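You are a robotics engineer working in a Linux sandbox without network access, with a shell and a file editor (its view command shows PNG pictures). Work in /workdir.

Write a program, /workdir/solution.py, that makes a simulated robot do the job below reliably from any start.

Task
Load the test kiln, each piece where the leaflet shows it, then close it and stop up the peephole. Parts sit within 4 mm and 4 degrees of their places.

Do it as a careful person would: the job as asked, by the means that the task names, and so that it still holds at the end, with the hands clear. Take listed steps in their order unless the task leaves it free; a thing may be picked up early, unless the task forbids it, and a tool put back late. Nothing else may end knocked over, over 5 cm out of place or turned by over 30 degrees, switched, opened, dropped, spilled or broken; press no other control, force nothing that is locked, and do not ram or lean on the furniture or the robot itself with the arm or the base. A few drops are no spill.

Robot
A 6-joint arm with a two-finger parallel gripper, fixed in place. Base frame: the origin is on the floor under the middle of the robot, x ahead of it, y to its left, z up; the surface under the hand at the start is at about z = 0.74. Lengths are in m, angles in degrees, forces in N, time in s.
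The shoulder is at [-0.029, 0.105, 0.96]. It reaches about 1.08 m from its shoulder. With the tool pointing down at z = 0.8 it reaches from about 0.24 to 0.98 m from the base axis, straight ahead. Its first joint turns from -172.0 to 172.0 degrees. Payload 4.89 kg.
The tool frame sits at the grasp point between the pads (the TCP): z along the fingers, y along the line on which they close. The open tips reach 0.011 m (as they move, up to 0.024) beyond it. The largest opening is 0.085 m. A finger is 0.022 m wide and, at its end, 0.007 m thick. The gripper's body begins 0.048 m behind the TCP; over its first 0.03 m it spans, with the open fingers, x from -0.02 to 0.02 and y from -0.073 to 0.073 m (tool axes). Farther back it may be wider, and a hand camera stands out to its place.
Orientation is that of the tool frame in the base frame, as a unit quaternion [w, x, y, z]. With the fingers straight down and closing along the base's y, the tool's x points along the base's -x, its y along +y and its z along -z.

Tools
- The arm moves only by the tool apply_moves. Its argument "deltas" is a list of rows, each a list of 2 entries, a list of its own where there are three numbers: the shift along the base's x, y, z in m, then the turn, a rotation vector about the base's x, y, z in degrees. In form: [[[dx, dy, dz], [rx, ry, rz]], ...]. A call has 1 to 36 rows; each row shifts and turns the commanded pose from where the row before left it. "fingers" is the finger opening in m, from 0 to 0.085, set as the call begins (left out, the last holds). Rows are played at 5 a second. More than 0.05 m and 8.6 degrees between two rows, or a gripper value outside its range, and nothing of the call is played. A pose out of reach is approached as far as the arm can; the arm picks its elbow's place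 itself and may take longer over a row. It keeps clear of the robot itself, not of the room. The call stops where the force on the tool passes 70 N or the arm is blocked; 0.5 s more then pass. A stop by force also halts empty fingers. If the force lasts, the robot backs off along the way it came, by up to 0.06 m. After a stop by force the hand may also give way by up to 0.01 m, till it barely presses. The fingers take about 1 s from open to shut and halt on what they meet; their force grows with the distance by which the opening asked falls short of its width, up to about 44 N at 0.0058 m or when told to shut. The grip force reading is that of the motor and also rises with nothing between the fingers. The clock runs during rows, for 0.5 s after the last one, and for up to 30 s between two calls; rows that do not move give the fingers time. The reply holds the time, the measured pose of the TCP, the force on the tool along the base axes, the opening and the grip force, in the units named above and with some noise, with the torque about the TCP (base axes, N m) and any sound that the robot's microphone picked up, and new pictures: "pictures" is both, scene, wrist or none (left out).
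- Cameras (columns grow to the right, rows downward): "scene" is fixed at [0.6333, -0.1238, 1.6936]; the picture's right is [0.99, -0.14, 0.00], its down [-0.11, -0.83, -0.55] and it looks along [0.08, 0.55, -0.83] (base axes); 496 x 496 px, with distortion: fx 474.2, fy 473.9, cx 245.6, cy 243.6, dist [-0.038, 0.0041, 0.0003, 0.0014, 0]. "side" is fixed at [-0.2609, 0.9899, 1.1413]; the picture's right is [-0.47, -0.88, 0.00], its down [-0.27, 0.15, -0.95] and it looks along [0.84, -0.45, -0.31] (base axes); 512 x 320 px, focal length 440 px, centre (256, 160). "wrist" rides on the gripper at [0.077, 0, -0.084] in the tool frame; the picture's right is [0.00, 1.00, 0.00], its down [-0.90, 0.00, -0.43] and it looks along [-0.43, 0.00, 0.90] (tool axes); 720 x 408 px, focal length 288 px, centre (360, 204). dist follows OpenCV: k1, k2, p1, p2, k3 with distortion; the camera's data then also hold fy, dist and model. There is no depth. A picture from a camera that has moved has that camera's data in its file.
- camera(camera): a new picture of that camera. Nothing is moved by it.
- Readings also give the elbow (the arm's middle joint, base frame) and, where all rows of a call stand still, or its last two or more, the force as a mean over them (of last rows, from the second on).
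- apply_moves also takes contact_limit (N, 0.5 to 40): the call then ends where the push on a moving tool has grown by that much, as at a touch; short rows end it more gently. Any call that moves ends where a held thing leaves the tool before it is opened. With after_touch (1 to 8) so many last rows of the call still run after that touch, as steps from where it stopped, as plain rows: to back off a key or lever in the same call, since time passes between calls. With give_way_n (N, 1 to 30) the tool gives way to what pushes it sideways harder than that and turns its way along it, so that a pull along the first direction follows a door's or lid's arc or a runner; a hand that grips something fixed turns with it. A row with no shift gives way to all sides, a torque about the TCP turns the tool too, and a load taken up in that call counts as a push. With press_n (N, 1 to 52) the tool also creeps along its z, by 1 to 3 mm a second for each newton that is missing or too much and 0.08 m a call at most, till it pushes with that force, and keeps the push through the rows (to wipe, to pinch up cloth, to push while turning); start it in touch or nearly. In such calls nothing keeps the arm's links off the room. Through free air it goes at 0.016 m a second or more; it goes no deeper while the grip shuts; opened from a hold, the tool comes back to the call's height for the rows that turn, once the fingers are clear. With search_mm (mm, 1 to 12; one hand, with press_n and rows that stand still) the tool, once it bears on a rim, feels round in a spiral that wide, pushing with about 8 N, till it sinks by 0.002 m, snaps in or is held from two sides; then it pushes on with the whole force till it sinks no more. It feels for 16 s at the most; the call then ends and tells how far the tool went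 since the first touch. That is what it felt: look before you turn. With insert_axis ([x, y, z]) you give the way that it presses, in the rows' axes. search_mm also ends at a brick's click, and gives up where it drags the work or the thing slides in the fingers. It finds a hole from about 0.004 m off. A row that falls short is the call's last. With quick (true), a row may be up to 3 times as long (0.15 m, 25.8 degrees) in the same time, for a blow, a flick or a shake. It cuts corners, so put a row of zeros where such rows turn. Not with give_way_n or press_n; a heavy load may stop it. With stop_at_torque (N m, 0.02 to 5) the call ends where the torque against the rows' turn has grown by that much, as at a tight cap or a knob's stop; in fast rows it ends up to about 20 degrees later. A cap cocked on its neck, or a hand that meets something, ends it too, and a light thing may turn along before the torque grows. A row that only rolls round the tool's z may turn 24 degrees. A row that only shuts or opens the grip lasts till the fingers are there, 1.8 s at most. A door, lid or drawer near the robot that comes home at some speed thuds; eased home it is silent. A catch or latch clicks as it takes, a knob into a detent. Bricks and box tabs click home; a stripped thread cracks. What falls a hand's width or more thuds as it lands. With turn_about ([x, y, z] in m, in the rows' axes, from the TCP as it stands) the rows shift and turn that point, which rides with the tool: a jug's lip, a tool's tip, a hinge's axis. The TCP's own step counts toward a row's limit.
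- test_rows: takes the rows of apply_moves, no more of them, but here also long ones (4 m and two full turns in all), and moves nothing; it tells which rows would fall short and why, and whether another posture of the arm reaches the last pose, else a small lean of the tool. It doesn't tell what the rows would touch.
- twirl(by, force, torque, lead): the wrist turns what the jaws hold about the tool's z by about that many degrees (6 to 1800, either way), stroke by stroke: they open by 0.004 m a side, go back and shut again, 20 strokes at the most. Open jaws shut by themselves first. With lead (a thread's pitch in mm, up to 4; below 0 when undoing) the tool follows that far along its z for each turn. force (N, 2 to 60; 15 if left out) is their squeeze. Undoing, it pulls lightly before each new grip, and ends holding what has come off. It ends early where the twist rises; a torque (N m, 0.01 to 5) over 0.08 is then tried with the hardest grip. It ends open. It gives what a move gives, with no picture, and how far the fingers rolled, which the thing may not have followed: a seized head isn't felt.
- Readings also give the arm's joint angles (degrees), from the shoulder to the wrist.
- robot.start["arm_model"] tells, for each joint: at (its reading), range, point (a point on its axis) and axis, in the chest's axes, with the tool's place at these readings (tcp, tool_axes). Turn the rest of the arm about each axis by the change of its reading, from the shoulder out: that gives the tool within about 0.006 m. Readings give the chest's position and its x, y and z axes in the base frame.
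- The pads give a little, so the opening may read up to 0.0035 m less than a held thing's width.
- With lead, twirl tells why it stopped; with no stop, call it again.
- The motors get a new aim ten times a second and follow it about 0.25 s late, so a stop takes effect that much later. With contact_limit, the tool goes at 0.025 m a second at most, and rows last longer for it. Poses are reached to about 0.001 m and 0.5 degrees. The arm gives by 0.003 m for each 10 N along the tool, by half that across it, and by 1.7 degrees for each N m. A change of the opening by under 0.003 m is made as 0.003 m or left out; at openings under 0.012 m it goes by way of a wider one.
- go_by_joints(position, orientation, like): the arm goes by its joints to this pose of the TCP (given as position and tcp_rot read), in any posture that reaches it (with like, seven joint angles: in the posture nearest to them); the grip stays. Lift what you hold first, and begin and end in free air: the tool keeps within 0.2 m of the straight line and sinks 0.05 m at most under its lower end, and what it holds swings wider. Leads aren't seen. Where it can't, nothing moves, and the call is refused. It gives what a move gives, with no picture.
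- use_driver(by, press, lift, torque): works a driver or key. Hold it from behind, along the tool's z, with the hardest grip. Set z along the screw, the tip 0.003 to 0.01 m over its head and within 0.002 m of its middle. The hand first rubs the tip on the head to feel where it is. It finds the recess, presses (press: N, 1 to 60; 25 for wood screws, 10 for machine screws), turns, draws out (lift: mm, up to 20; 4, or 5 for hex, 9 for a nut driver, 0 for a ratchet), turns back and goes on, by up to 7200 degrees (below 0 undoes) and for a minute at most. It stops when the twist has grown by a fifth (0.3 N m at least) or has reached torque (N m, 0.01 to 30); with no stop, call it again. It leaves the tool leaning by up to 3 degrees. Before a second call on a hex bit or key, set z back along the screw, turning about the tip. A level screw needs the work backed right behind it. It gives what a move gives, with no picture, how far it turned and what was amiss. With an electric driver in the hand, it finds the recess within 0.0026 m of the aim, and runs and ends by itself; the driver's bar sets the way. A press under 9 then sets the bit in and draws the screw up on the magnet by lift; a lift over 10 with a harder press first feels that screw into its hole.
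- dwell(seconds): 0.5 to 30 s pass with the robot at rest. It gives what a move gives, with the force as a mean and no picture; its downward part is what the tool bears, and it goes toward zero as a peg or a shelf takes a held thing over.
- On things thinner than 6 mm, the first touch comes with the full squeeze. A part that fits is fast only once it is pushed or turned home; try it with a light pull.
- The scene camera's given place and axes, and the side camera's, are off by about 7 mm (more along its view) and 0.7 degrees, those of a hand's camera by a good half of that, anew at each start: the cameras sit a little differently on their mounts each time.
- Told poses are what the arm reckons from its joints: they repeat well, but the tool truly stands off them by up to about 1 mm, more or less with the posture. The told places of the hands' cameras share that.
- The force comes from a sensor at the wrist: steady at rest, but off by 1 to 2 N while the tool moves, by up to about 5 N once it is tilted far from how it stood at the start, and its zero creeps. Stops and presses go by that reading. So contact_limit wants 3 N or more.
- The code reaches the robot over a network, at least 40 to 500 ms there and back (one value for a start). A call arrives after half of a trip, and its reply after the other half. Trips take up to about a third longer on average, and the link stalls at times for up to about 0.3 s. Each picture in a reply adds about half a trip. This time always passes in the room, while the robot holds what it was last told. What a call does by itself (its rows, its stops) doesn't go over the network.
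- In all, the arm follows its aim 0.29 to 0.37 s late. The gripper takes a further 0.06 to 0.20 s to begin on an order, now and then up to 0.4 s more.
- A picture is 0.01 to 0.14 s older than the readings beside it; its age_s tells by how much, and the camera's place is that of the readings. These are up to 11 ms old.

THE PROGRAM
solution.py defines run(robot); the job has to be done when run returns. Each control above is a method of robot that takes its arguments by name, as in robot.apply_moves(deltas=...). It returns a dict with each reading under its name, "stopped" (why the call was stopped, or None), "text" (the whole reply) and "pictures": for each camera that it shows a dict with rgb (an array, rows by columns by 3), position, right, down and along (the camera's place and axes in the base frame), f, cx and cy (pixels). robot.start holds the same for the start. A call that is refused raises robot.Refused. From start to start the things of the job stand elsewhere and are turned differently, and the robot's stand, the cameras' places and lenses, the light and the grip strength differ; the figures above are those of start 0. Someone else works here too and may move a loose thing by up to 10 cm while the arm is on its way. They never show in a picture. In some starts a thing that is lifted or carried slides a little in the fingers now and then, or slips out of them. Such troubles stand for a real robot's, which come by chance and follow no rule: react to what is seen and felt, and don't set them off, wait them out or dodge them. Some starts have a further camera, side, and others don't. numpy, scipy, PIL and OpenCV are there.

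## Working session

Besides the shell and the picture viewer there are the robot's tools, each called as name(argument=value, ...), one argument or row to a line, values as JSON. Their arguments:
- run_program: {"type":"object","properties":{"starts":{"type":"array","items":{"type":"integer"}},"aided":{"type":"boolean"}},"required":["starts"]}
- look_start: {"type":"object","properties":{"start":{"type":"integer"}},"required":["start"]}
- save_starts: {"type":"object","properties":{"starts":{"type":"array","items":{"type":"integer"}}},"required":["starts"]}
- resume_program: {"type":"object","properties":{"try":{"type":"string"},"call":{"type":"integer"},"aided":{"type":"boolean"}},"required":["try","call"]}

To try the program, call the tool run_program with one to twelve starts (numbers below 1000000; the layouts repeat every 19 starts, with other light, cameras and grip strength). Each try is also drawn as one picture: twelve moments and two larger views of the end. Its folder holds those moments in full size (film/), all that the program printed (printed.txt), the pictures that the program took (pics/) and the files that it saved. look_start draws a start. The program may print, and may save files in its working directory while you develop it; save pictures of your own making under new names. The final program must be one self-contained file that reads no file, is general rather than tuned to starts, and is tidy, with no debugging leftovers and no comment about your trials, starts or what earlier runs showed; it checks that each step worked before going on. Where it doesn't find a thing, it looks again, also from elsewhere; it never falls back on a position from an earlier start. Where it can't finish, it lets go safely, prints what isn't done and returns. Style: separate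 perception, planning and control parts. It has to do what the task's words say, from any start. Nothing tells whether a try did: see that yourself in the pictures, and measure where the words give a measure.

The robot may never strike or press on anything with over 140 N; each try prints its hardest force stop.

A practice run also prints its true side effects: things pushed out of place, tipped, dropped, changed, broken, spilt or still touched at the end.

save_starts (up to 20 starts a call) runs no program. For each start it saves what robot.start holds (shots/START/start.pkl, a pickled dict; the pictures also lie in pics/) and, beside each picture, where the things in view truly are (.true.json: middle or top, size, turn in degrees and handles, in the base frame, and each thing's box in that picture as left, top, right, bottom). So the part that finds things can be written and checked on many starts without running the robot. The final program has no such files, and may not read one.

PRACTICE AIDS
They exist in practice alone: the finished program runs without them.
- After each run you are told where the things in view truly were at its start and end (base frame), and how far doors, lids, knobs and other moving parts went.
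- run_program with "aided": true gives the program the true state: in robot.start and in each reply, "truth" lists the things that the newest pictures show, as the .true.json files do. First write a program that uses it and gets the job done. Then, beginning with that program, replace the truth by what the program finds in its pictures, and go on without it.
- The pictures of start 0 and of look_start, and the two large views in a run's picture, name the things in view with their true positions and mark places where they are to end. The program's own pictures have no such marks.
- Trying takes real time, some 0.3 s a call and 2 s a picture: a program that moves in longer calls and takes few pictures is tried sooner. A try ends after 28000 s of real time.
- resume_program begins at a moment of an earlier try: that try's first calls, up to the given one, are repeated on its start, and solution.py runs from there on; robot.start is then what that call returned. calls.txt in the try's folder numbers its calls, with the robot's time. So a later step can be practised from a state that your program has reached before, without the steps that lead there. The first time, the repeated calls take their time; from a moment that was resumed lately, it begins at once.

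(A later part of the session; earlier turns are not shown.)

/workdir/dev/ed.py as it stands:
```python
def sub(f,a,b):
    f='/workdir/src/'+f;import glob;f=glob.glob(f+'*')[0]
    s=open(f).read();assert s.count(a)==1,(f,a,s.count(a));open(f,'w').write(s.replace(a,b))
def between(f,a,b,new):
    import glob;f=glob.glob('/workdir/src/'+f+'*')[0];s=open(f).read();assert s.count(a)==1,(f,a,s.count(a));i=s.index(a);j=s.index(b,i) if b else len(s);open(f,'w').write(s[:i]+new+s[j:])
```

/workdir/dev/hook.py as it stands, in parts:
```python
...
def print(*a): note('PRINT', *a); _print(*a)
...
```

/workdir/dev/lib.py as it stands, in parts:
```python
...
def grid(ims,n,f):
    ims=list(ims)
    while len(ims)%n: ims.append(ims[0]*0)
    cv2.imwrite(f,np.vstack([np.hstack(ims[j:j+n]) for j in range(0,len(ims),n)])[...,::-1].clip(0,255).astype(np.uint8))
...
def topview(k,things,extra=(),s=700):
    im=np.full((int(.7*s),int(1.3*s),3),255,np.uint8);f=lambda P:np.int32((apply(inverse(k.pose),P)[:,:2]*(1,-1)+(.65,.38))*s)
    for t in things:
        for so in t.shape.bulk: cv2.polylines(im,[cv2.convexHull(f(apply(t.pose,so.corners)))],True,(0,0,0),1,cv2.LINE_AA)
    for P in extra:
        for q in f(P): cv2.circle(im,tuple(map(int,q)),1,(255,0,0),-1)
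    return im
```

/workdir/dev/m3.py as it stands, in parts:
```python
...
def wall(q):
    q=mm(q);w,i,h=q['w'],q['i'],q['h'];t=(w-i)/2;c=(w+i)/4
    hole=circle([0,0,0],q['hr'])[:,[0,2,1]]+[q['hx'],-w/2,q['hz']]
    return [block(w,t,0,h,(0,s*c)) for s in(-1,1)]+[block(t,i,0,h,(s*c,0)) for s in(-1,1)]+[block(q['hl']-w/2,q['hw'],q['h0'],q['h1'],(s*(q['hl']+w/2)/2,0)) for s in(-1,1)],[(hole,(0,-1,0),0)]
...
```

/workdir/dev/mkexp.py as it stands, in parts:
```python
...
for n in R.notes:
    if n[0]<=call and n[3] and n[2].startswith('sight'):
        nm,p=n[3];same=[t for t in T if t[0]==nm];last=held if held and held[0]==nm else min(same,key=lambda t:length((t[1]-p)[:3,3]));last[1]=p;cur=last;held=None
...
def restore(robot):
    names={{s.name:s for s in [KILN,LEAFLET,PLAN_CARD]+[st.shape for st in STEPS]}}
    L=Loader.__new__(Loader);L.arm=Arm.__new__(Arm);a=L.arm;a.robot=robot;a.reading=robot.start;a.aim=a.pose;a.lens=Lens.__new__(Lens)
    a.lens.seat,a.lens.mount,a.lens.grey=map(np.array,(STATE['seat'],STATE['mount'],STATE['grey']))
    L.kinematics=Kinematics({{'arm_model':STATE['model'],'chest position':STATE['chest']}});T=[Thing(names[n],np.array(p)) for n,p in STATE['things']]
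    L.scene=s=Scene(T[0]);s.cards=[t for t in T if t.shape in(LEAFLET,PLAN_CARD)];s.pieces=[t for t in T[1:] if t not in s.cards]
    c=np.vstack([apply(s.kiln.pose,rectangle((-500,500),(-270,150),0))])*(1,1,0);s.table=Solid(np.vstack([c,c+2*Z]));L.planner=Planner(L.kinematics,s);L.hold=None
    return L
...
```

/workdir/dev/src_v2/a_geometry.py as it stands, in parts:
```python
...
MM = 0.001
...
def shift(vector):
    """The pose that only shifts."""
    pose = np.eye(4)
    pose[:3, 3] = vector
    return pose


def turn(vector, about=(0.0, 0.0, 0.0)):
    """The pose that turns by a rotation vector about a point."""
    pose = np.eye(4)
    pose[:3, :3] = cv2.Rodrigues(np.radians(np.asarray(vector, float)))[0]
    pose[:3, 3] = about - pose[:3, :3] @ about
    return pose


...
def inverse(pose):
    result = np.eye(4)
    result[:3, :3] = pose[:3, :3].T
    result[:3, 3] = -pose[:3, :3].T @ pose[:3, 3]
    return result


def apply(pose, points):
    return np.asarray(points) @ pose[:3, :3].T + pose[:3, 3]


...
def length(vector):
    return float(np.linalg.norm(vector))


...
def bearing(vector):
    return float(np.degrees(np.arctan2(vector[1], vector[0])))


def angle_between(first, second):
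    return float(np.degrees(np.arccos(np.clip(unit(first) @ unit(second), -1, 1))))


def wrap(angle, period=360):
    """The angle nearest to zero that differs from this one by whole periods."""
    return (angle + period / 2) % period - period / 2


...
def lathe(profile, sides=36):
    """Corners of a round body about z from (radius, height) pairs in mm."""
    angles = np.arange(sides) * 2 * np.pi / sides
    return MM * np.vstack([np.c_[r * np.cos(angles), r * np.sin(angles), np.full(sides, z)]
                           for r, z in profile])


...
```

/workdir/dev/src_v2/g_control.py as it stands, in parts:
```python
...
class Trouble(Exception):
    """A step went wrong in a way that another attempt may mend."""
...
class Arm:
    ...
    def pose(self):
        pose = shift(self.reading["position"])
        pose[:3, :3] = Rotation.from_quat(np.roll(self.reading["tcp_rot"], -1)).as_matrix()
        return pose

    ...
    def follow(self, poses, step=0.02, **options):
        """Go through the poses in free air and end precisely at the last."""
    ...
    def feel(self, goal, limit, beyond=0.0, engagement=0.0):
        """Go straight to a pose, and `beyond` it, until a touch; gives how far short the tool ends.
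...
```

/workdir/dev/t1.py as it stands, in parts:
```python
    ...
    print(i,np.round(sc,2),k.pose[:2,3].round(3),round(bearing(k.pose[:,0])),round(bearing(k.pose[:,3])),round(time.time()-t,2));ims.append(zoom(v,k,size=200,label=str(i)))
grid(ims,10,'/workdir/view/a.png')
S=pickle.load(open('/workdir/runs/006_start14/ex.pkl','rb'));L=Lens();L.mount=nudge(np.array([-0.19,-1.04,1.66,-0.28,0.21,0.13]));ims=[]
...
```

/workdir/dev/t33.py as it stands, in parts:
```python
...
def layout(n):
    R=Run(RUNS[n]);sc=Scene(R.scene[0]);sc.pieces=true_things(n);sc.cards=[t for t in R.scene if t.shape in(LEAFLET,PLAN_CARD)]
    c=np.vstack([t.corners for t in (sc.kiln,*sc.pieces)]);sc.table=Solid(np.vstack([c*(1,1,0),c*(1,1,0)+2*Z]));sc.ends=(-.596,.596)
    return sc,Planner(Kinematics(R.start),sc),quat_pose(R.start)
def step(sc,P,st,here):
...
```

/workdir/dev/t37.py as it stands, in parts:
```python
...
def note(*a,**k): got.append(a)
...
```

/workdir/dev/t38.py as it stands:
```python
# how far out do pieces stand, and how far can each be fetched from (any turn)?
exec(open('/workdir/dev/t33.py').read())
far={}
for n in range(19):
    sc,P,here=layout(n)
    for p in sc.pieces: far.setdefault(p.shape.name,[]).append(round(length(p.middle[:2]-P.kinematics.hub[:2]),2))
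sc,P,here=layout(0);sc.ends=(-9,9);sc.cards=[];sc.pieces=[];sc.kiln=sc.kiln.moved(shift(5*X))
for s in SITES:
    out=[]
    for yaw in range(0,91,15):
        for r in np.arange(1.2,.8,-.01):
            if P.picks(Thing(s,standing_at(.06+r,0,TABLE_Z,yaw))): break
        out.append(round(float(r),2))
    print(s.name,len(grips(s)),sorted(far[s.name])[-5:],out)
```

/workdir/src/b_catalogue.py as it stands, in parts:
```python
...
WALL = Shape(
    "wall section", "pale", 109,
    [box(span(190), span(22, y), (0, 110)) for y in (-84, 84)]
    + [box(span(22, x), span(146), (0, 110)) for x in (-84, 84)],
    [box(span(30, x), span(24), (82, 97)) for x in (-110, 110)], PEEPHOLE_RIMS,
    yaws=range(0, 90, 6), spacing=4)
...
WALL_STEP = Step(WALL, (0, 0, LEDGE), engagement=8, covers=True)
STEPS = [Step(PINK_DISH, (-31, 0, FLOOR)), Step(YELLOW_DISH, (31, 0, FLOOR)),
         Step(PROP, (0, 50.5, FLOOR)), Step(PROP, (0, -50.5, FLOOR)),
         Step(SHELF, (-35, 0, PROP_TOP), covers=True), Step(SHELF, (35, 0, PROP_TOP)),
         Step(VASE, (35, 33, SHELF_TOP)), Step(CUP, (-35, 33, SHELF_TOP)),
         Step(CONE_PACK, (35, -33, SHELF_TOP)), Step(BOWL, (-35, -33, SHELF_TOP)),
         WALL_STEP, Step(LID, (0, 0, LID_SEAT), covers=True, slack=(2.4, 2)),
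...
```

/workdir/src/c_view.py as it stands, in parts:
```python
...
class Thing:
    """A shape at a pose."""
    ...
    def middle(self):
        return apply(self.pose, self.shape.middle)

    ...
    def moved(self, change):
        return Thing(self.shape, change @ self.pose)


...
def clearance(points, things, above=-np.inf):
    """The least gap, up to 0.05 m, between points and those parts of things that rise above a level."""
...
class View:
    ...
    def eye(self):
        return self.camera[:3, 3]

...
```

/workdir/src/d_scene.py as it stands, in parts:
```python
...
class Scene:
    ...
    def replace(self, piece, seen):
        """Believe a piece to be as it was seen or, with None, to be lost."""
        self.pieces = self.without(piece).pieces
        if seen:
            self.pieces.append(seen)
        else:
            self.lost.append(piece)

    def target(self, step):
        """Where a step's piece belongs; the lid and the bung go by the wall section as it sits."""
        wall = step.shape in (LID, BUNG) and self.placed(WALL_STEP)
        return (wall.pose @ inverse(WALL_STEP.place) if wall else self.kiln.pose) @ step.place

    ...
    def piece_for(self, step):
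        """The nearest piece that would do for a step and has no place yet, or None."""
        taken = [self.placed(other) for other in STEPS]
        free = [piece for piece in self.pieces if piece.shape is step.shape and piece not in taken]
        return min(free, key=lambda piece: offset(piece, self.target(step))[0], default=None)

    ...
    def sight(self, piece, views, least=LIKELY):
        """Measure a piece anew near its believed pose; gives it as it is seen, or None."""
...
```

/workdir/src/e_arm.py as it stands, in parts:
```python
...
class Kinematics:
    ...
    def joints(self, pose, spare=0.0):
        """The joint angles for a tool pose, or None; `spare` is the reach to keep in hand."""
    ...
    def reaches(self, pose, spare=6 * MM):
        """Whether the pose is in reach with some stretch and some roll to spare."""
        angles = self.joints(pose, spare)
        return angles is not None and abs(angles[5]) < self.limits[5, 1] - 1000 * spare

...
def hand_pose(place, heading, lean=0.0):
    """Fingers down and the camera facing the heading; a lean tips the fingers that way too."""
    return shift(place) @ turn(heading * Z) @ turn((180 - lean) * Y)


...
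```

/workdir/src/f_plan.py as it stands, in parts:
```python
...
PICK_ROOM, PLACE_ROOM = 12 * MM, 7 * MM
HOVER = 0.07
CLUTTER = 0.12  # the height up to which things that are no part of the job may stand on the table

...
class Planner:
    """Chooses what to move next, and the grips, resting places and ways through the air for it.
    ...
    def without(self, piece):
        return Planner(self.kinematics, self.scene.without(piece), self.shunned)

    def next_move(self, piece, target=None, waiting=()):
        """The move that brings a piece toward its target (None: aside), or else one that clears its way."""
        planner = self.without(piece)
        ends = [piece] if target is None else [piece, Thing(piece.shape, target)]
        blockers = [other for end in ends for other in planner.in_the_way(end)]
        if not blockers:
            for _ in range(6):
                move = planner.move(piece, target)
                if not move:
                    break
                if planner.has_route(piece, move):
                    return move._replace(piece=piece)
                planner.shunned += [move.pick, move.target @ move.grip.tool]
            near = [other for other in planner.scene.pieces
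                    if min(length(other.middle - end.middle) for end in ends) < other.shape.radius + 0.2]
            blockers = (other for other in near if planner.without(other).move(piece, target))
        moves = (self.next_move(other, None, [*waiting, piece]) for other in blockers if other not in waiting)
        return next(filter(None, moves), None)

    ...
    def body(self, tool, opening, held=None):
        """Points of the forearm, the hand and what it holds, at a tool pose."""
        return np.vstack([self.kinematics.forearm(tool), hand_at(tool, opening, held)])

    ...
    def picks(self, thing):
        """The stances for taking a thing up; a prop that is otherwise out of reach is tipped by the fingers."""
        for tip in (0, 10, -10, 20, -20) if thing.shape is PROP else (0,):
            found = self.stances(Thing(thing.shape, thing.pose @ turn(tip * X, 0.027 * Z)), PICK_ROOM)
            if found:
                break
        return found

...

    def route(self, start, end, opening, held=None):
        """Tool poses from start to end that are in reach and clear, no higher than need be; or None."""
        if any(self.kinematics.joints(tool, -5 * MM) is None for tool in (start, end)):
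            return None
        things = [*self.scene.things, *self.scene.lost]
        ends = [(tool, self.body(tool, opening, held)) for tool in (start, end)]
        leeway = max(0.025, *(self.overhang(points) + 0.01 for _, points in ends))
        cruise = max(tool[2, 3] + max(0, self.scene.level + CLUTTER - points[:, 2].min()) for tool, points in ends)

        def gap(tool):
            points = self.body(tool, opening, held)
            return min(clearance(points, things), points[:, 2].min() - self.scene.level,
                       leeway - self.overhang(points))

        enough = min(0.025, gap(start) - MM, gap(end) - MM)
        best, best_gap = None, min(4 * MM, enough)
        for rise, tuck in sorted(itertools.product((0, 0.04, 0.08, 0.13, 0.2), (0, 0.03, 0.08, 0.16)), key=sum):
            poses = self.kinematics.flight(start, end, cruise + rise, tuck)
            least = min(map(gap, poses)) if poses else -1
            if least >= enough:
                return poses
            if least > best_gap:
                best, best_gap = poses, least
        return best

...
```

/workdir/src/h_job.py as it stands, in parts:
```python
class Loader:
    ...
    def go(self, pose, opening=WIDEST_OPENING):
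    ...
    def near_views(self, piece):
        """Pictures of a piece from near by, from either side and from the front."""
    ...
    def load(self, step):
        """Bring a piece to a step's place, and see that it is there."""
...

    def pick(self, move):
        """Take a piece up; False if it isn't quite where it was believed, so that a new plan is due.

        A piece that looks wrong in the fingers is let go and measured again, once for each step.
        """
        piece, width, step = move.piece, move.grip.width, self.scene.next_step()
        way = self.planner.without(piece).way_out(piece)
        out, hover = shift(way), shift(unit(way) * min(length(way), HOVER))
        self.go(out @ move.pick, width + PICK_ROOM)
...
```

View /workdir/runs/027_start104/film.png

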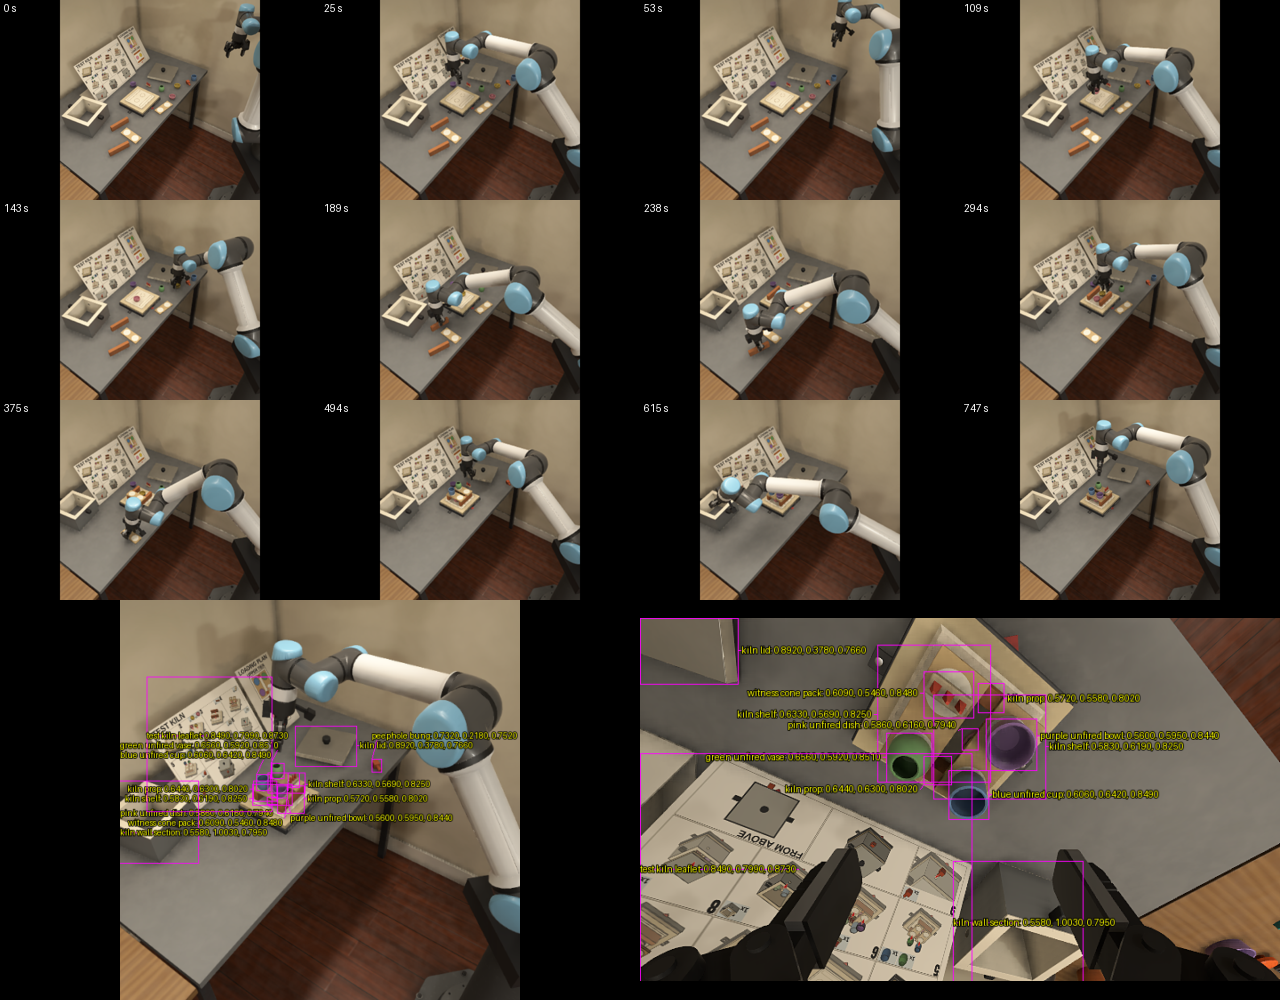

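```bash
cd /workdir; cat dev/lib.py; sed -n '/p5[6-9]/p;/p6[0-7]/p' runs/027_start104/notes.txt | cut -c1-170; python dev/t38.py
```

```text
import glob, pickle, json, sys, time
for _f in sorted(glob.glob('/workdir/src/*.py')): exec(compile(open(_f).read(), _f, 'exec'))
def note(*a,**k): pass
def quat_pose(r):
    q=r['tcp_rot'];T=shift(r['position']);T[:3,:3]=Rotation.from_quat([q[1],q[2],q[3],q[0]]).as_matrix();return T
def grid(ims,n,f):
    ims=list(ims)
    while len(ims)%n: ims.append(ims[0]*0)
    cv2.imwrite(f,np.vstack([np.hstack(ims[j:j+n]) for j in range(0,len(ims),n)])[...,::-1].clip(0,255).astype(np.uint8))
def overlay(view,things,others=(),k=1,col=(0,255,255)):
    im=cv2.resize(view.image.clip(0,255).astype(np.uint8),None,fx=k,fy=k,interpolation=cv2.INTER_CUBIC)
    for t in things:
        for p in Outline(t,view,[o for o in others if o is not t]).pixels: cv2.circle(im,tuple(((p*k-.5)*16).astype(int)),9,col,-1,cv2.LINE_AA,4)
    return im
def zoom(view,thing,others=(),size=240,scale=1.5,label=''):
    c=view.project(thing.middle);k=size/2/(scale*max(thing.shape.radius,thing.shape.height/2)/view.pixel_size(thing.middle))
    M=np.array([[-k,0,size/2+k*(c[0]-.5)],[0,-k,size/2+k*(c[1]-.5)]]);im=cv2.warpAffine(view.image.clip(0,255).astype(np.uint8),M,(size,size),flags=cv2.INTER_CUBIC)
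    for q in Outline(thing,view,others).pixels: cv2.circle(im,tuple(((M@[q[0]-.5,q[1]-.5,1])*16).astype(int)),10,(0,255,255),-1,cv2.LINE_AA,4)
    cv2.putText(im,label,(3,14),0,.45,(255,255,0),1);return im
def load(run,lens=None):
    start,shots=pickle.load(open(f'/workdir/runs/{run}/log.pkl','rb'));lens=lens or Lens()
    return start,[View(s['pic'],lens,quat_pose(s['r']),s['r']['gripper_width']) for s in shots if s['cam']=='wrist']
def truth(n):
    d={}
    import os
    for f in glob.glob(f'/workdir/shots/{n%19}/pics/*.true.json'):
        for t in json.load(open(f))['things']: d[(t['name'],tuple(t['centre']))]=t
    return list(d.values())
SH={'kiln prop':PROP,'kiln shelf':SHELF,'pink unfired dish':PINK_DISH,'yellow unfired dish':YELLOW_DISH,'blue unfired cup':CUP,'green unfired vase':VASE,'purple unfired bowl':BOWL,'witness cone pack':CONE_PACK,'kiln wall section':WALL,'kiln lid':LID,'peephole bung':BUNG}
def true_things(n): return [Thing(SH[t['name']],standing_at(*t['centre'][:2],TABLE_Z,t['yaw'])) for t in truth(n) if t['name'] in SH]
def calibrated(n):
    cal=pickle.load(open('/workdir/dev/cal.pkl','rb'));start,V=load(f'007_start{n}');V[0].lens.mount=cal[n][1];return start,V,Thing(KILN,cal[n][0])
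def err(t,T):
    o=min((o for o in T if o.shape is t.shape),key=lambda o:length(o.middle-t.middle),default=None)
    if o is None: return 0,0
    return length(o.middle-t.middle)/MM, wrap(bearing(t.pose[:,0])-bearing(o.pose[:,0]),t.shape.symmetry) if t.shape.symmetry else 0
NAMES={s.name:s for s in (KILN,PINK_DISH,YELLOW_DISH,CUP,VASE,BOWL,PROP,SHELF,CONE_PACK,WALL,LID,BUNG,LEAFLET,PLAN_CARD)}
class Run:
    def __init__(s,run):
        s.dir=glob.glob(f'/workdir/runs/*{run}')[0];s.__dict__.update(pickle.load(open(s.dir+'/log.pkl','rb')));s.lens=Lens.__new__(Lens);s.lens.seat=s.__dict__.get('seat',inverse(quat_pose(s.shots[0]['r']))@Lens(s.shots[0]['pic']).seat);s.lens.mount=s.mount;s.lens.grey=s.grey
        s.files=sorted(glob.glob(s.dir+'/pics/*_wrist.png'),key=lambda f:int(f.split('/')[-1].split('_')[0]))[1:]
        s.shots=[x for x in s.shots if x['cam']=='wrist']
        sc=[n[4] for n in s.notes if n[4]];s.scene=[Thing(NAMES[a],p) for a,p in sc[0]] if sc else None
    def view(s,i):
        sh=s.shots[i];return View({**sh['pic'],'rgb':cv2.imread(s.files[i])[...,::-1]},s.lens,quat_pose(sh['r']),sh['r']['gripper_width'])
    def things(s,i): return [Thing(NAMES[n[3][0]],n[3][1]) for n in s.notes if n[1]==i and n[3]]
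def topview(k,things,extra=(),s=700):
    im=np.full((int(.7*s),int(1.3*s),3),255,np.uint8);f=lambda P:np.int32((apply(inverse(k.pose),P)[:,:2]*(1,-1)+(.65,.38))*s)
    for t in things:
        for so in t.shape.bulk: cv2.polylines(im,[cv2.convexHull(f(apply(t.pose,so.corners)))],True,(0,0,0),1,cv2.LINE_AA)
    for P in extra:
        for q in f(P): cv2.circle(im,tuple(map(int,q)),1,(255,0,0),-1)
    return im
210 p56 sight purple bowl 0.68 [0.0002 0.0014]
210 p56 placed purple bowl [0.2 0. ]
214 p58 doubt? green vase 2 0.84 [0. 0.]
214 p58 doubt? blue cup 2 0.77 [0. 0.]
214 p58 doubt? cone pack 2 0.76 [0. 0.]
214 p58 doubt? purple bowl 2 0.75 [0. 0.]
214 p58 move wall section 6.9 5.2 [ 52.  75.  25. 130.  88.  -3.] 
216 p59 sight wall section 0.38 [0.0218 2.161 ]
217 p59 PRINT wall section: the wall section is not where it was
221 p61 found wall section 0.72 [-0.325  0.253  0.055] 0
225 p63 doubt? green vase 2 0.84 [0. 0.]
225 p63 doubt? blue cup 2 0.88 [0.0007 0.0001]
225 p63 doubt? cone pack 2 0.78 [0. 0.]
225 p63 doubt? purple bowl 2 0.73 [0. 0.]
225 p63 PRINT wall section: no grip serves
229 p65 found wall section 0.73 [-0.325  0.253  0.055] 0
233 p67 doubt? green vase 2 0.81 [0. 0.]
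233 p67 doubt? blue cup 2 0.78 [0. 0.]
233 p67 doubt? cone pack 2 0.7 [0. 0.]
233 p67 doubt? purple bowl 2 0.73 [0. 0.]
233 p67 PRINT wall section: no grip serves
pink dish 9 [0.66, 0.66, 0.78, 0.78, 0.87] [1.07, 1.07, 1.07, 1.07, 1.07, 1.07, 1.07]
yellow dish 9 [0.8, 0.81, 0.83, 0.86, 0.91] [1.07, 1.07, 1.07, 1.07, 1.07, 1.07, 1.07]
blue cup 9 [0.77, 0.78, 0.81, 0.82, 0.83] [1.07, 1.07, 1.07, 1.07, 1.07, 1.07, 1.07]
green vase 9 [0.8, 0.81, 0.88, 0.89, 0.96] [1.07, 1.07, 1.07, 1.07, 1.07, 1.07, 1.07]
purple bowl 9 [0.92, 0.92, 0.95, 0.96, 0.98] [1.07, 1.07, 1.07, 1.07, 1.07, 1.07, 1.07]
prop 63 [0.84, 0.87, 0.88, 0.89, 0.93] [1.12, 1.12, 1.11, 1.09, 1.05, 1.02, 0.99]
shelf 45 [0.76, 0.77, 0.78, 0.87, 0.88] [0.91, 0.94, 0.99, 1.04, 1.07, 1.1, 1.11]
cone pack 18 [0.86, 0.86, 0.87, 0.9, 0.98] [1.07, 1.07, 1.05, 1.03, 1.04, 1.06, 1.07]
wall section 314 [1.01, 1.03, 1.03, 1.04, 1.04] [1.09, 1.11, 1.11, 1.1, 1.11, 1.1, 1.08]
lid 54 [0.95, 0.96, 0.97, 0.97, 1.0] [1.07, 1.07, 1.07, 1.07, 1.07, 1.07, 1.07]
bung 36 [0.84, 0.85, 0.87, 0.87, 0.96] [1.07, 1.07, 1.05, 1.03, 1.03, 1.05, 1.06]
```

```bash
cd /workdir; cat dev/t35.py; python dev/t35.py 015 016 023 025 027 2>&1 | tail -50
cat > dev/t39.py <<'E'
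# chance that a shove leaves a piece with no pick, by piece
exec(open('/workdir/dev/t33.py').read())
rng=np.random.default_rng(int(sys.argv[1]));T=time.time();cnt=Counter();tot=Counter();L={n:layout(n) for n in range(19)};bad=[]
while time.time()-T<float(sys.argv[2]):
    n=rng.integers(19);sc0,P0,here=L[n];sc=sc0.without(None);P=Planner(P0.kinematics,sc);k=rng.integers(13)
    for st in STEPS[:k]: sc.replace(sc.piece_for(st),Thing(st.shape,sc.target(st)))
    st=STEPS[k];p=sc.piece_for(st);a=rng.uniform(0,360)
    q=p.moved(shift(apply(turn(a*Z),rng.uniform(.04,.1)*X))@turn(rng.uniform(-25,25)*Z,p.middle))
    c=apply(inverse(sc.kiln.pose),q.corners)
    if abs(c[:,0]).max()>.59 or c[:,1].min()<-.215 or clearance(q.shell,sc.without(p).things)<.005: continue
    tot[st.shape.name]+=1;r=length(q.middle[:2]-P.kinematics.hub[:2])
    if r<(1.02 if st.shape is WALL else .88): continue
    sc.replace(p,q)
    if not P.without(q).picks(q): cnt[st.shape.name]+=1;bad.append((n,k,q.pose));print(n,st.shape.name,round(r,3),round(wrap(bearing(q.pose[:,0])-bearing(q.middle-P.kinematics.hub),180)),flush=True)
print(cnt,tot);pickle.dump(bad,open('/workdir/dev/bad%s.pkl'%sys.argv[1],'wb'))
E
export OMP_NUM_THREADS=1 OPENBLAS_NUM_THREADS=1; python dev/t39.py 1 240 > /tmp/a1 & python dev/t39.py 2 240 > /tmp/a2; wait; cat /tmp/a1 /tmp/a2 | sort -k2,2 -k1,1n | tail -70
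```

```text
# where were moved pieces found again?
exec(open('/workdir/dev/lib.py').read())
for d in [x for a in sys.argv[1:] for x in sorted(glob.glob(f'/workdir/runs/{a}_*'))]:
    try: R=Run(d.split('/')[-1])
    except Exception: continue
    if not R.scene: continue
    k=inverse(R.scene[0].pose);hub=Kinematics(R.start).hub[:2];why=''
    for n,i,t,th,_ in R.notes:
        if t.startswith('PRINT'): why=t[6:]
        if t.startswith('found') and i>11 and th and 'left the tool' not in why:
            q=Thing(NAMES[th[0]],th[1]);p=min((o for o in R.scene if o.shape is q.shape),key=lambda o:length(o.middle-q.middle))
            print(d.split('/')[-1],q.shape.name,apply(k,p.middle)[:2].round(2),apply(k,q.middle)[:2].round(2),'r',round(length(p.middle[:2]-hub),2),round(length(q.middle[:2]-hub),2),'turn',round(offset(q,p.pose)[1]),why[-30:])
015_start10 prop [-0.42 -0.08] [-0.42 -0.08] r 0.77 0.77 turn 0 rop: the fingers met something
015_start3 shelf [-0.14 -0.11] [-0.16 -0.15] r 0.72 0.69 turn 1 elf: the fingers met something
016_start20 yellow dish [ 0.27 -0.05] [0.27 0.01] r 0.8 0.85 turn 0 ellow dish is not where it was
016_start27 lid [0.35 0.06] [ 0.3  -0.01] r 0.94 0.86 turn 0 gers did not shut on the piece
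016_start32 yellow dish [ 0.19 -0.13] [ 0.14 -0.11] r 0.68 0.68 turn 0 ish: the fingers met something
016_start35 yellow dish [-0.   -0.16] [-0.07 -0.17] r 0.65 0.64 turn 0 gers did not shut on the piece
016_start35 prop [-0.4  -0.12] [-0.43 -0.02] r 0.74 0.84 turn 13 prop: no grip serves
023_start37 shelf [-0.14 -0.16] [-0.08 -0.16] r 0.62 0.61 turn 4  the shelf is not where it was
025_start37 shelf [-0.25 -0.12] [-0.34 -0.11] r 0.7 0.75 turn 4 gers did not shut on the piece
025_start43 prop [-0.32 -0.15] [0.   0.05] r 0.7 0.81 turn 84  the prop is not as it was put
025_start46 green vase [ 0.31 -0.16] [ 0.34 -0.08] r 0.72 0.81 turn 0 gers did not shut on the piece
025_start52 yellow dish [ 0.43 -0.14] [ 0.52 -0.17] r 0.69 0.73 turn 0 gers did not shut on the piece
027_start101 green vase [-0.01  0.16] [0.05 0.15] r 0.96 0.95 turn 0 green vase is not where it was
027_start102 wall section [-0.38  0.16] [-0.36  0.23] r 0.94 0.99 turn 0 ll section is not where it was
027_start104 wall section [-0.32  0.16] [-0.32  0.25] r 1.03 1.12 turn 2 ll section is not where it was
027_start104 wall section [-0.32  0.16] [-0.33  0.25] r 1.03 1.12 turn 2 wall section: no grip serves
027_start104 wall section [-0.32  0.16] [-0.32  0.25] r 1.03 1.12 turn 2 wall section: no grip serves
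027_start104 wall section [-0.32  0.16] [-0.32  0.25] r 1.03 1.12 turn 2 wall section: no grip serves
027_start104 wall section [-0.32  0.16] [-0.32  0.25] r 1.03 1.12 turn 2 wall section: no grip serves
027_start104 wall section [-0.32  0.16] [-0.32  0.25] r 1.03 1.12 turn 2 wall section: no grip serves
027_start104 wall section [-0.32  0.16] [-0.33  0.25] r 1.03 1.12 turn 2 wall section: no grip serves
027_start105 shelf [-0.16 -0.12] [-0.18 -0.14] r 0.62 0.61 turn 27 gers did not shut on the piece
027_start106 shelf [-0.25 -0.12] [-0.31 -0.06] r 0.59 0.68 turn 7 gers did not shut on the piece
027_start107 shelf [-0.15 -0.14] [-0.06 -0.15] r 0.57 0.56 turn 3 gers did not shut on the piece
027_start108 shelf [-0.16 -0.14] [-0.17 -0.05] r 0.63 0.71 turn 1 gers did not shut on the piece
027_start110 blue cup [ 0.14 -0.09] [ 0.1  -0.18] r 0.75 0.65 turn 0 e blue cup is not where it was
1 bung 0.894 13
1 bung 0.906 18
1 bung 0.921 -1
1 bung 0.925 29
1 bung 0.931 -8
1 bung 0.955 -5
1 bung 1.01 14
1 bung 1.045 42
1 bung 1.047 2
1 bung 1.049 37
1 bung 1.058 14
2 cone pack 0.962 35
2 cone pack 0.963 50
16 cone pack 1.029 60
16 cone pack 1.04 45
16 cone pack 1.042 65
16 cone pack 1.047 51
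16 cone pack 1.047 76
16 cone pack 1.051 42
16 cone pack 1.054 72
16 cone pack 1.065 58
15 prop 0.985 -15
8 purple bowl 0.995 73
Counter({'wall section': 11, 'bung': 7, 'cone pack': 4, 'shelf': 2, 'purple bowl': 1, 'prop': 1}) Counter({'prop': 465, 'wall section': 424, 'bung': 345, 'shelf': 332, 'purple bowl': 307, 'cone pack': 297, 'blue cup': 296, 'lid': 273, 'yellow dish': 243, 'green vase': 227, 'pink dish': 168})
Counter({'wall section': 9, 'cone pack': 6, 'bung': 4, 'shelf': 1}) Counter({'prop': 434, 'wall section': 432, 'bung': 351, 'shelf': 331, 'lid': 305, 'cone pack': 303, 'blue cup': 275, 'purple bowl': 265, 'green vase': 240, 'yellow dish': 231, 'pink dish': 171})
0 shelf 0.887 27
0 shelf 0.907 54
0 shelf 0.92 49
0 wall section 1.094 -14
2 wall section 1.115 -89
2 wall section 1.118 64
2 wall section 1.123 61
2 wall section 1.127 -90
2 wall section 1.13 62
2 wall section 1.136 -82
2 wall section 1.136 72
3 wall section 1.131 37
3 wall section 1.132 24
3 wall section 1.132 25
3 wall section 1.136 4
3 wall section 1.141 14
8 wall section 1.099 -26
9 wall section 1.094 -21
9 wall section 1.099 -29
9 wall section 1.099 1
9 wall section 1.114 4
9 wall section 1.118 -12
9 wall section 1.126 -18
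```

```bash
cd /workdir; cat > dev/t40.py <<'E'
exec(open('/workdir/dev/t33.py').read())
bad=pickle.load(open('/workdir/dev/bad1.pkl','rb'))+pickle.load(open('/workdir/dev/bad2.pkl','rb'))
def case(n,k,pose):
    sc,P,here=layout(n)
    for st in STEPS[:k]: sc.replace(sc.piece_for(st),Thing(st.shape,sc.target(st)))
    st=STEPS[k];q=Thing(st.shape,pose);sc.replace(sc.piece_for(st),q);return sc,P,here,st,q
if sys.argv[0].endswith('t40.py'):
  g={}
  for n,k,p in bad: g.setdefault((n,k),[]).append(p)
  ims=[]
  for (n,k),ps in sorted(g.items()):
    sc,P,here,st,q=case(n,k,ps[0]);im=topview(sc.kiln,sc.without(q).things,[np.vstack([Thing(st.shape,p).corners for p in ps]),P.kinematics.hub+apply(np.eye(4),lathe([(1000,0)],300))],s=330)
    cv2.putText(im,f'{n} {st.shape.name}',(3,14),0,.45,(0,0,200),1);ims.append(im)
  grid(ims,3,'/workdir/view/a.png')
E
python dev/t40.py
```

```text
(no output)
```

View /workdir/view/a.png

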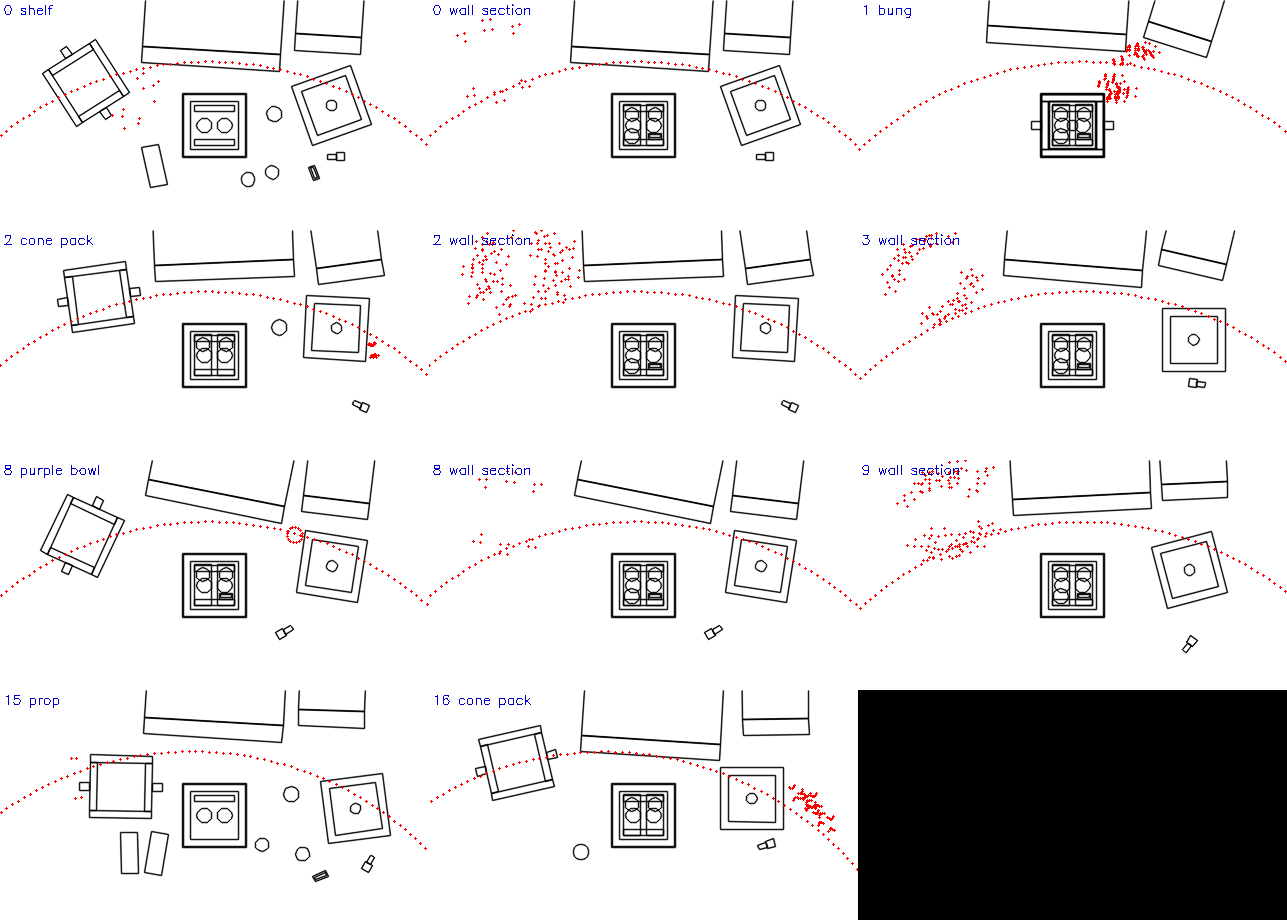

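```bash
cd /workdir; cat dev/ed.py
cat > /tmp/e.py <<'E'
exec(open('/workdir/dev/ed.py').read())
sub('f','''    def route(self, start, end, opening, held=None):''','''    def haul(self, wall):
        """How to draw in a wall section: the tool pose that hooks it from inside, and the pull; or None.

        The pull rises a little, so that the fingers slide up the rim and don't tip the section.
        """
        own, outward = bearing(wall.pose[:, 0]), bearing(wall.middle - self.kinematics.hub)
        yaws = sorted(range(0, 360, 45), key=lambda yaw: abs(wrap(own + yaw - outward)))
        for yaw, lean in itertools.product(yaws[:3], (30, 40, 50)):
            ahead = apply(turn(yaw * Z), X)
            rim = MM * (110 * Z - (73 if yaw % 90 == 0 else 90) * ahead)
            tool = wall.pose @ hand_pose(rim, yaw, lean) @ shift(-17 * MM * X)
            pull = wall.pose[:3, :3] @ (-HAUL * ahead)
            if self.kinematics.reaches(tool):
                swept = np.vstack([points + share * pull for share in (0.3, 0.6, 1)
                                   for points in (self.body(tool, 0), wall.shell)])
                if min(clearance(swept, self.scene.things), clearance(self.body(tool, 0), [wall])) > 3 * MM:
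                    return tool, pull + 0.12 * HAUL * Z
        return None

    def route(self, start, end, opening, held=None):''')
sub('f','HOVER = 0.07\n','HOVER, HAUL = 0.07, 0.07\n')
sub('h','''            if not move:
                self.scene.replace(piece, None)
                raise Trouble("no grip serves")
            final''','''            if not move:
                self.draw_in(piece)
                continue
            final''')
sub('h','''    def pick(self, move):''','''    def draw_in(self, piece):
        """Pull nearer a wall section that no grip serves; any other such piece is to be found anew."""
        haul = piece.shape is WALL and self.planner.without(piece).haul(piece)
        if not haul:
            self.scene.replace(piece, None)
            raise Trouble("no grip serves")
        hook, pull = haul
        back = shift(-HOVER * hook[:3, 2])
        self.go(back @ hook, 0)
        if self.arm.feel(hook, 6) < 2.5 * MM:
            short = self.arm.feel(shift(pull) @ hook, 15)
            note('haul', round(short / MM, 1), self.arm.reading['wrist_force'], self.kinematics.joints(hook).round())
        drawn = piece.moved(shift(0.75 * (self.arm.pose - hook)[:3, 3] * (1, 1, 0)))
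        self.arm.follow([back @ self.arm.aim])
        self.scene.replace(piece, drawn)
        if not self.scene.sight(drawn, self.near_views(drawn)):
            raise Trouble("it is not where it was drawn to")

    def pick(self, move):''')
E
python /tmp/e.py
cat > dev/t41.py <<'E'
exec(open('/workdir/dev/t40.py').read())
for n,k,p in bad:
    if STEPS[k].shape is not WALL: continue
    sc,P,here,st,q=case(n,k,p);t0=time.time();m=P.next_move(q,sc.target(st));t1=time.time()-t0;h=P.without(q).haul(q)
    o=[n,round(length(q.middle[:2]-P.kinematics.hub[:2]),3),'move' if m else '',round(t1,1)]
    if h:
        t,pull=h;o+=[round(angle_between(t[:3,2],-Z)),round(wrap(bearing(t[:,2])-bearing(q.pose[:,0]),90)),round(clearance(P.body(t,0),[q])/MM,1),bool(P.route(here,shift(-HOVER*t[:3,2])@t,0))]
        d=q.moved(shift(.75*pull*(1,1,0)));sc.replace(q,d);o+=[step(sc,P,st,here)[0]]
    print(*o,flush=True)
E
python dev/t41.py
```

```text
def sub(f,a,b):
    f='/workdir/src/'+f;import glob;f=glob.glob(f+'*')[0]
    s=open(f).read();assert s.count(a)==1,(f,a,s.count(a));open(f,'w').write(s.replace(a,b))
def between(f,a,b,new):
    import glob;f=glob.glob('/workdir/src/'+f+'*')[0];s=open(f).read();assert s.count(a)==1,(f,a,s.count(a));i=s.index(a);j=s.index(b,i) if b else len(s);open(f,'w').write(s[:i]+new+s[j:])
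2 1.127  0.4 50 0 5.6 True  c14.8 g13.0(1s)
3 1.132  0.2
2 1.136  0.2
2 1.115  0.2 50 0 5.6 True  c14.7 g13.0(0s)
9 1.099  0.2 40 -45 6.6 True 
9 1.099  0.2 40 0 5.0 True  c8.7 g7.0(0s)
3 1.132  0.2
2 1.136  0.2
3 1.136  0.2
9 1.114  0.2 50 0 5.6 True  c11.2 g7.4(0s)
2 1.13  0.2 50 -45 6.0 True  c12.9 g11.2(0s)
3 1.141  0.2
3 1.131  0.2 50 45 6.0 True  c14.6 g7.0(2s) c1.6 g0.0(1s)
9 1.126  0.2
9 1.118  0.2 50 0 5.6 True  c8.9 g7.0(0s)
8 1.099  0.2 40 -45 6.6 True  c13.0 g5.6(3s) c1.8 g0.0(1s)
9 1.094  0.2 40 0 5.0 True  c7.0 g5.2(0s)
2 1.118  0.2
0 1.094  0.2 40 0 5.0 True  c8.7 g7.0(0s)
2 1.123  0.2 50 -45 6.0 True  c12.3 g9.6(0s)
```

```bash
cd /workdir; cat > dev/t42.py <<'E'
exec(open('/workdir/dev/t40.py').read())
for n,k,p in bad:
    if STEPS[k].shape is not WALL: continue
    sc,P,here,st,wall=case(n,k,p);Q=P.without(wall)
    if Q.haul(wall): continue
    own, outward = bearing(wall.pose[:, 0]), bearing(wall.middle - P.kinematics.hub)
    yaws = sorted(range(0, 360, 45), key=lambda yaw: abs(wrap(own + yaw - outward)));o=[]
    for yaw, lean in itertools.product(yaws[:2], (50,60,70)):
        ahead = apply(turn(yaw * Z), X)
        rim = MM * (110 * Z - (73 if yaw % 90 == 0 else 90) * ahead)
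        tool = wall.pose @ hand_pose(rim, yaw, lean) @ shift(-17 * MM * X);pull = wall.pose[:3, :3] @ (-HAUL * ahead)
        sp=max([s for s in range(-30,40,2) if P.kinematics.joints(tool,s*MM) is not None],default=-99)
        o+=['|',yaw%90,round(wrap(own+yaw-outward)),lean,'sp',sp]
        if sp>-4: o+=[round(clearance(Q.body(tool,0),[wall])/MM),round(clearance(wall.shell+pull,Q.scene.things)/MM)]
    print(n,round(length(wall.middle[:2]-P.kinematics.hub[:2]),3),*o)
print(P.kinematics.__dict__)
E
python dev/t42.py
```

```text
3 1.132 | 45 -21 50 sp 2 6 50 | 45 -21 60 sp 10 6 50 | 45 -21 70 sp 8 5 50 | 0 24 50 sp -12 | 0 24 60 sp -4 | 0 24 70 sp -8
2 1.136 | 0 -18 50 sp -12 | 0 -18 60 sp -4 | 0 -18 70 sp -6 | 45 27 50 sp -6 | 45 27 60 sp 2 6 38 | 45 27 70 sp -2 5 38
3 1.132 | 45 -20 50 sp 4 6 50 | 45 -20 60 sp 12 6 50 | 45 -20 70 sp 10 5 50 | 0 25 50 sp -14 | 0 25 60 sp -6 | 0 25 70 sp -10
2 1.136 | 0 8 50 sp 0 6 37 | 0 8 60 sp 12 6 37 | 0 8 70 sp 10 5 37 | 45 -37 50 sp -99 | 45 -37 60 sp -99 | 45 -37 70 sp -99
3 1.136 | 0 4 50 sp 2 6 50 | 0 4 60 sp 12 6 50 | 0 4 70 sp 12 5 50 | 45 -41 50 sp -99 | 45 -41 60 sp -99 | 45 -41 70 sp -99
3 1.141 | 0 14 50 sp -8 | 0 14 60 sp 0 6 50 | 0 14 70 sp 0 5 50 | 45 -31 50 sp -28 | 45 -31 60 sp -24 | 45 -31 70 sp -30
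9 1.126 | 0 -18 50 sp -4 | 0 -18 60 sp 6 6 50 | 0 -18 70 sp 4 5 50 | 45 27 50 sp 4 6 30 | 45 27 60 sp 12 6 30 | 45 27 70 sp 8 5 30
2 1.118 | 45 19 50 sp 24 6 -13 | 45 19 60 sp 34 6 -13 | 45 19 70 sp 32 5 -13 | 0 -26 50 sp -10 | 0 -26 60 sp -2 6 40 | 0 -26 70 sp -6
{'hub': array([5.990e-02, 2.000e-04, 9.599e-01]), 'upper': 0.4250253334853419, 'fore': 0.3919763483287135, 'aside': np.float64(0.13401314999999997), 'wrist': np.float64(0.09994247000000003), 'hand': np.float64(0.24198651), 'limits': array([[-170.,  170.],
       [ -95.,  112.],
       [   2.,  164.],
       [ -66.,  273.],
       [-170.,  170.],
       [-175.,  175.]])}
```

```bash
cd /workdir; cat > /tmp/e.py <<'E'
exec(open('/workdir/dev/ed.py').read())
between('f','        own, outward = bearing(wall.pose[:, 0])','    def route(','''        outward = bearing(wall.middle - self.kinematics.hub)
        yaws = sorted(range(0, 360, 45), key=lambda yaw: abs(wrap(bearing(wall.pose[:, 0]) + yaw - outward)))
        for lean, yaw in itertools.product((30, 40, 50, 60), yaws[:2]):
            inward = (wall.pose @ turn(yaw * Z))[:3, 0]
            rim = apply(wall.pose, WALL.height * Z) - (90 if yaw % 90 else 70) * MM * inward
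            tool = hand_pose(rim, outward, lean) @ shift(-15 * MM * X)
            if self.kinematics.reaches(tool):
                body = self.body(tool, 0)
                swept = np.vstack([np.vstack([body, wall.shell]) - share * HAUL * inward for share in (0.3, 0.6, 1)])
                if min(clearance(swept, self.scene.things), clearance(body, [wall])) > 2.5 * MM:
                    return tool, HAUL * (0.12 * Z - inward)
        return None

''')
E
python /tmp/e.py; python dev/t41.py
```

```text
2 1.127  0.4 50 0 4.4 True  c14.8 g13.0(1s)
3 1.132  0.2 60 -24 2.9 True  c14.8 g7.4(2s) c1.6 g0.0(1s)
2 1.136  0.2 60 18 4.2 True  c14.7 g13.0(0s)
2 1.115  0.2 50 -1 4.2 True  c14.7 g13.0(0s)
9 1.099  0.2 40 29 3.7 True  c8.7 g7.0(0s)
9 1.099  0.2 40 -1 5.0 True  c8.7 g7.0(0s)
3 1.132  0.2 60 -25 2.9 True  c14.8 g7.4(2s) c1.6 g0.0(1s)
2 1.136  0.2 60 -8 4.2 True  c15.9 g13.0(1s)
3 1.136  0.2 60 -4 4.2 True  c16.9 g9.6(2s) c1.6 g0.0(1s)
9 1.114  0.2 50 -4 4.0 True  c11.2 g7.4(0s)
2 1.13  0.2 50 28 2.9 True  c12.9 g11.2(0s)
3 1.141  0.2 60 -14 2.9 True  c17.0 g9.6(2s) c1.9 g0.2(1s)
3 1.131  0.2 50 -37 4.2 True  c14.6 g7.0(3s) c1.6 g0.0(1s)
9 1.126  0.2 50 18 4.0 True  c11.2 g7.4(0s)
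9 1.118  0.2 50 12 4.0 True  c8.9 g7.0(0s)
8 1.099  0.2 40 26 3.7 True  c13.1 g5.6(3s) c1.8 g0.0(1s)
9 1.094  0.2 40 21 3.7 True  c7.0 g5.2(0s)
2 1.118  0.2 50 26 4.0 True  c12.3 g9.6(0s)
0 1.094  0.2 40 14 3.7 True  c8.7 g7.0(0s)
2 1.123  0.2 50 29 2.9 True  c12.3 g9.6(0s)
```

```bash
cd /workdir; cat > /tmp/e.py <<'E'
exec(open('/workdir/dev/ed.py').read())
sub('f','for lean, yaw in itertools.product((30, 40, 50, 60), yaws[:2]):','for pull, lean, yaw in itertools.product((0.1, 0.05), (30, 40, 50, 60), yaws[:2]):')
sub('f','share * HAUL * inward','share * pull * inward')
sub('f','return tool, HAUL * (0.12 * Z - inward)','return tool, -pull * inward - 7 * MM * tool[:3, 2]')
sub('f','HOVER, HAUL = 0.07, 0.07\n','HOVER = 0.07\n')
s=open('/workdir/dev/mkexp.py').read()
s=s.replace("n[2].startswith('sight')","(n[2].startswith('sight') or n[2].startswith('found') and n[1]>11)").replace("L.hold=None","L.hold=L.doubted=None;s.ends=(-.596,.596)")
open('/workdir/dev/mkexp.py','w').write(s)
E
python /tmp/e.py; python dev/t41.py | cut -c1-90
cat > dev/ex5.py <<'E'
def note(*a,**k): print(*a)
def run(robot):
    L=restore(robot);w=L.scene.piece_for(WALL_STEP)
    call=L.arm.call
    def logged(rows,**o):
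        r=call(rows,**o)
        T=[t for t in L.arm.reading.get('truth') or [] if 'wall' in t['name']]
        if 'contact_limit' in o or T: print('  ',len(rows),np.round(L.arm.pose[:3,3],4),L.arm.reading['wrist_force'],L.arm.reading['stopped'],L.arm.reading.get('sound'),[(t['centre'],t['yaw'],t.get('tilt')) for t in T])
        return r
    L.arm.call=logged
    feel=L.arm.feel
    def f(*a,**k):
        s=feel(*a,**k);L.arm.call([L.arm.STILL],pictures='both');return s
    L.arm.feel=f
    L.draw_in(w)
E
python dev/mkexp.py 027_start104 225 dev/ex5.py; sed -n '223,227p' runs/027_start104/calls.txt | cut -c1-150
```

```text
2 1.127  0.4 50 0 4.4 True  c12.9 g11.2(0s)
3 1.132  0.2 60 -24 2.9 True  c12.9 g5.6(2s) c1.6 g0.0(1s)
2 1.136  0.2 60 18 4.2 True  c12.9 g11.2(0s)
2 1.115  0.2 50 -1 4.2 True  c12.9 g11.2(0s)
9 1.099  0.2 40 29 3.7 True 
9 1.099  0.2 40 -1 5.0 True  c8.7 g7.0(0s)
3 1.132  0.2 60 -25 2.9 True  c12.9 g5.6(2s) c1.6 g0.0(1s)
2 1.136  0.2 60 -8 4.2 True  c13.9 g11.2(0s)
3 1.136  0.2 60 -4 4.2 True  c11.2 g7.4(0s)
9 1.114  0.2 50 -4 4.0 True  c8.7 g7.0(0s)
2 1.13  0.2 50 28 2.9 True  c9.6 g7.4(0s)
3 1.141  0.2 60 -14 2.9 True  c14.6 g7.4(2s) c1.9 g0.2(1s)
3 1.131  0.2 50 -37 4.2 True  c11.8 g2.5(3s) c1.8 g0.0(2s)
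9 1.126  0.2 50 18 4.0 True  c8.7 g7.0(0s)
9 1.118  0.2 50 12 4.0 True  c8.8 g7.0(0s)
8 1.099  0.2 40 26 3.7 True  c11.7 g4.4(3s) c2.1 g0.2(1s)
9 1.094  0.2 40 21 3.7 True  c7.0 g5.2(0s)
2 1.118  0.2 50 26 4.0 True  c9.6 g7.4(0s)
0 1.094  0.2 40 14 3.7 True  c6.9 g5.2(0s)
2 1.123  0.2 50 29 2.9 True  c9.6 g7.4(0s)
223 605.2 s apply_moves
224 608.9 s apply_moves
225 610.2 s apply_moves
226 614.6 s apply_moves
227 615.9 s apply_moves
```

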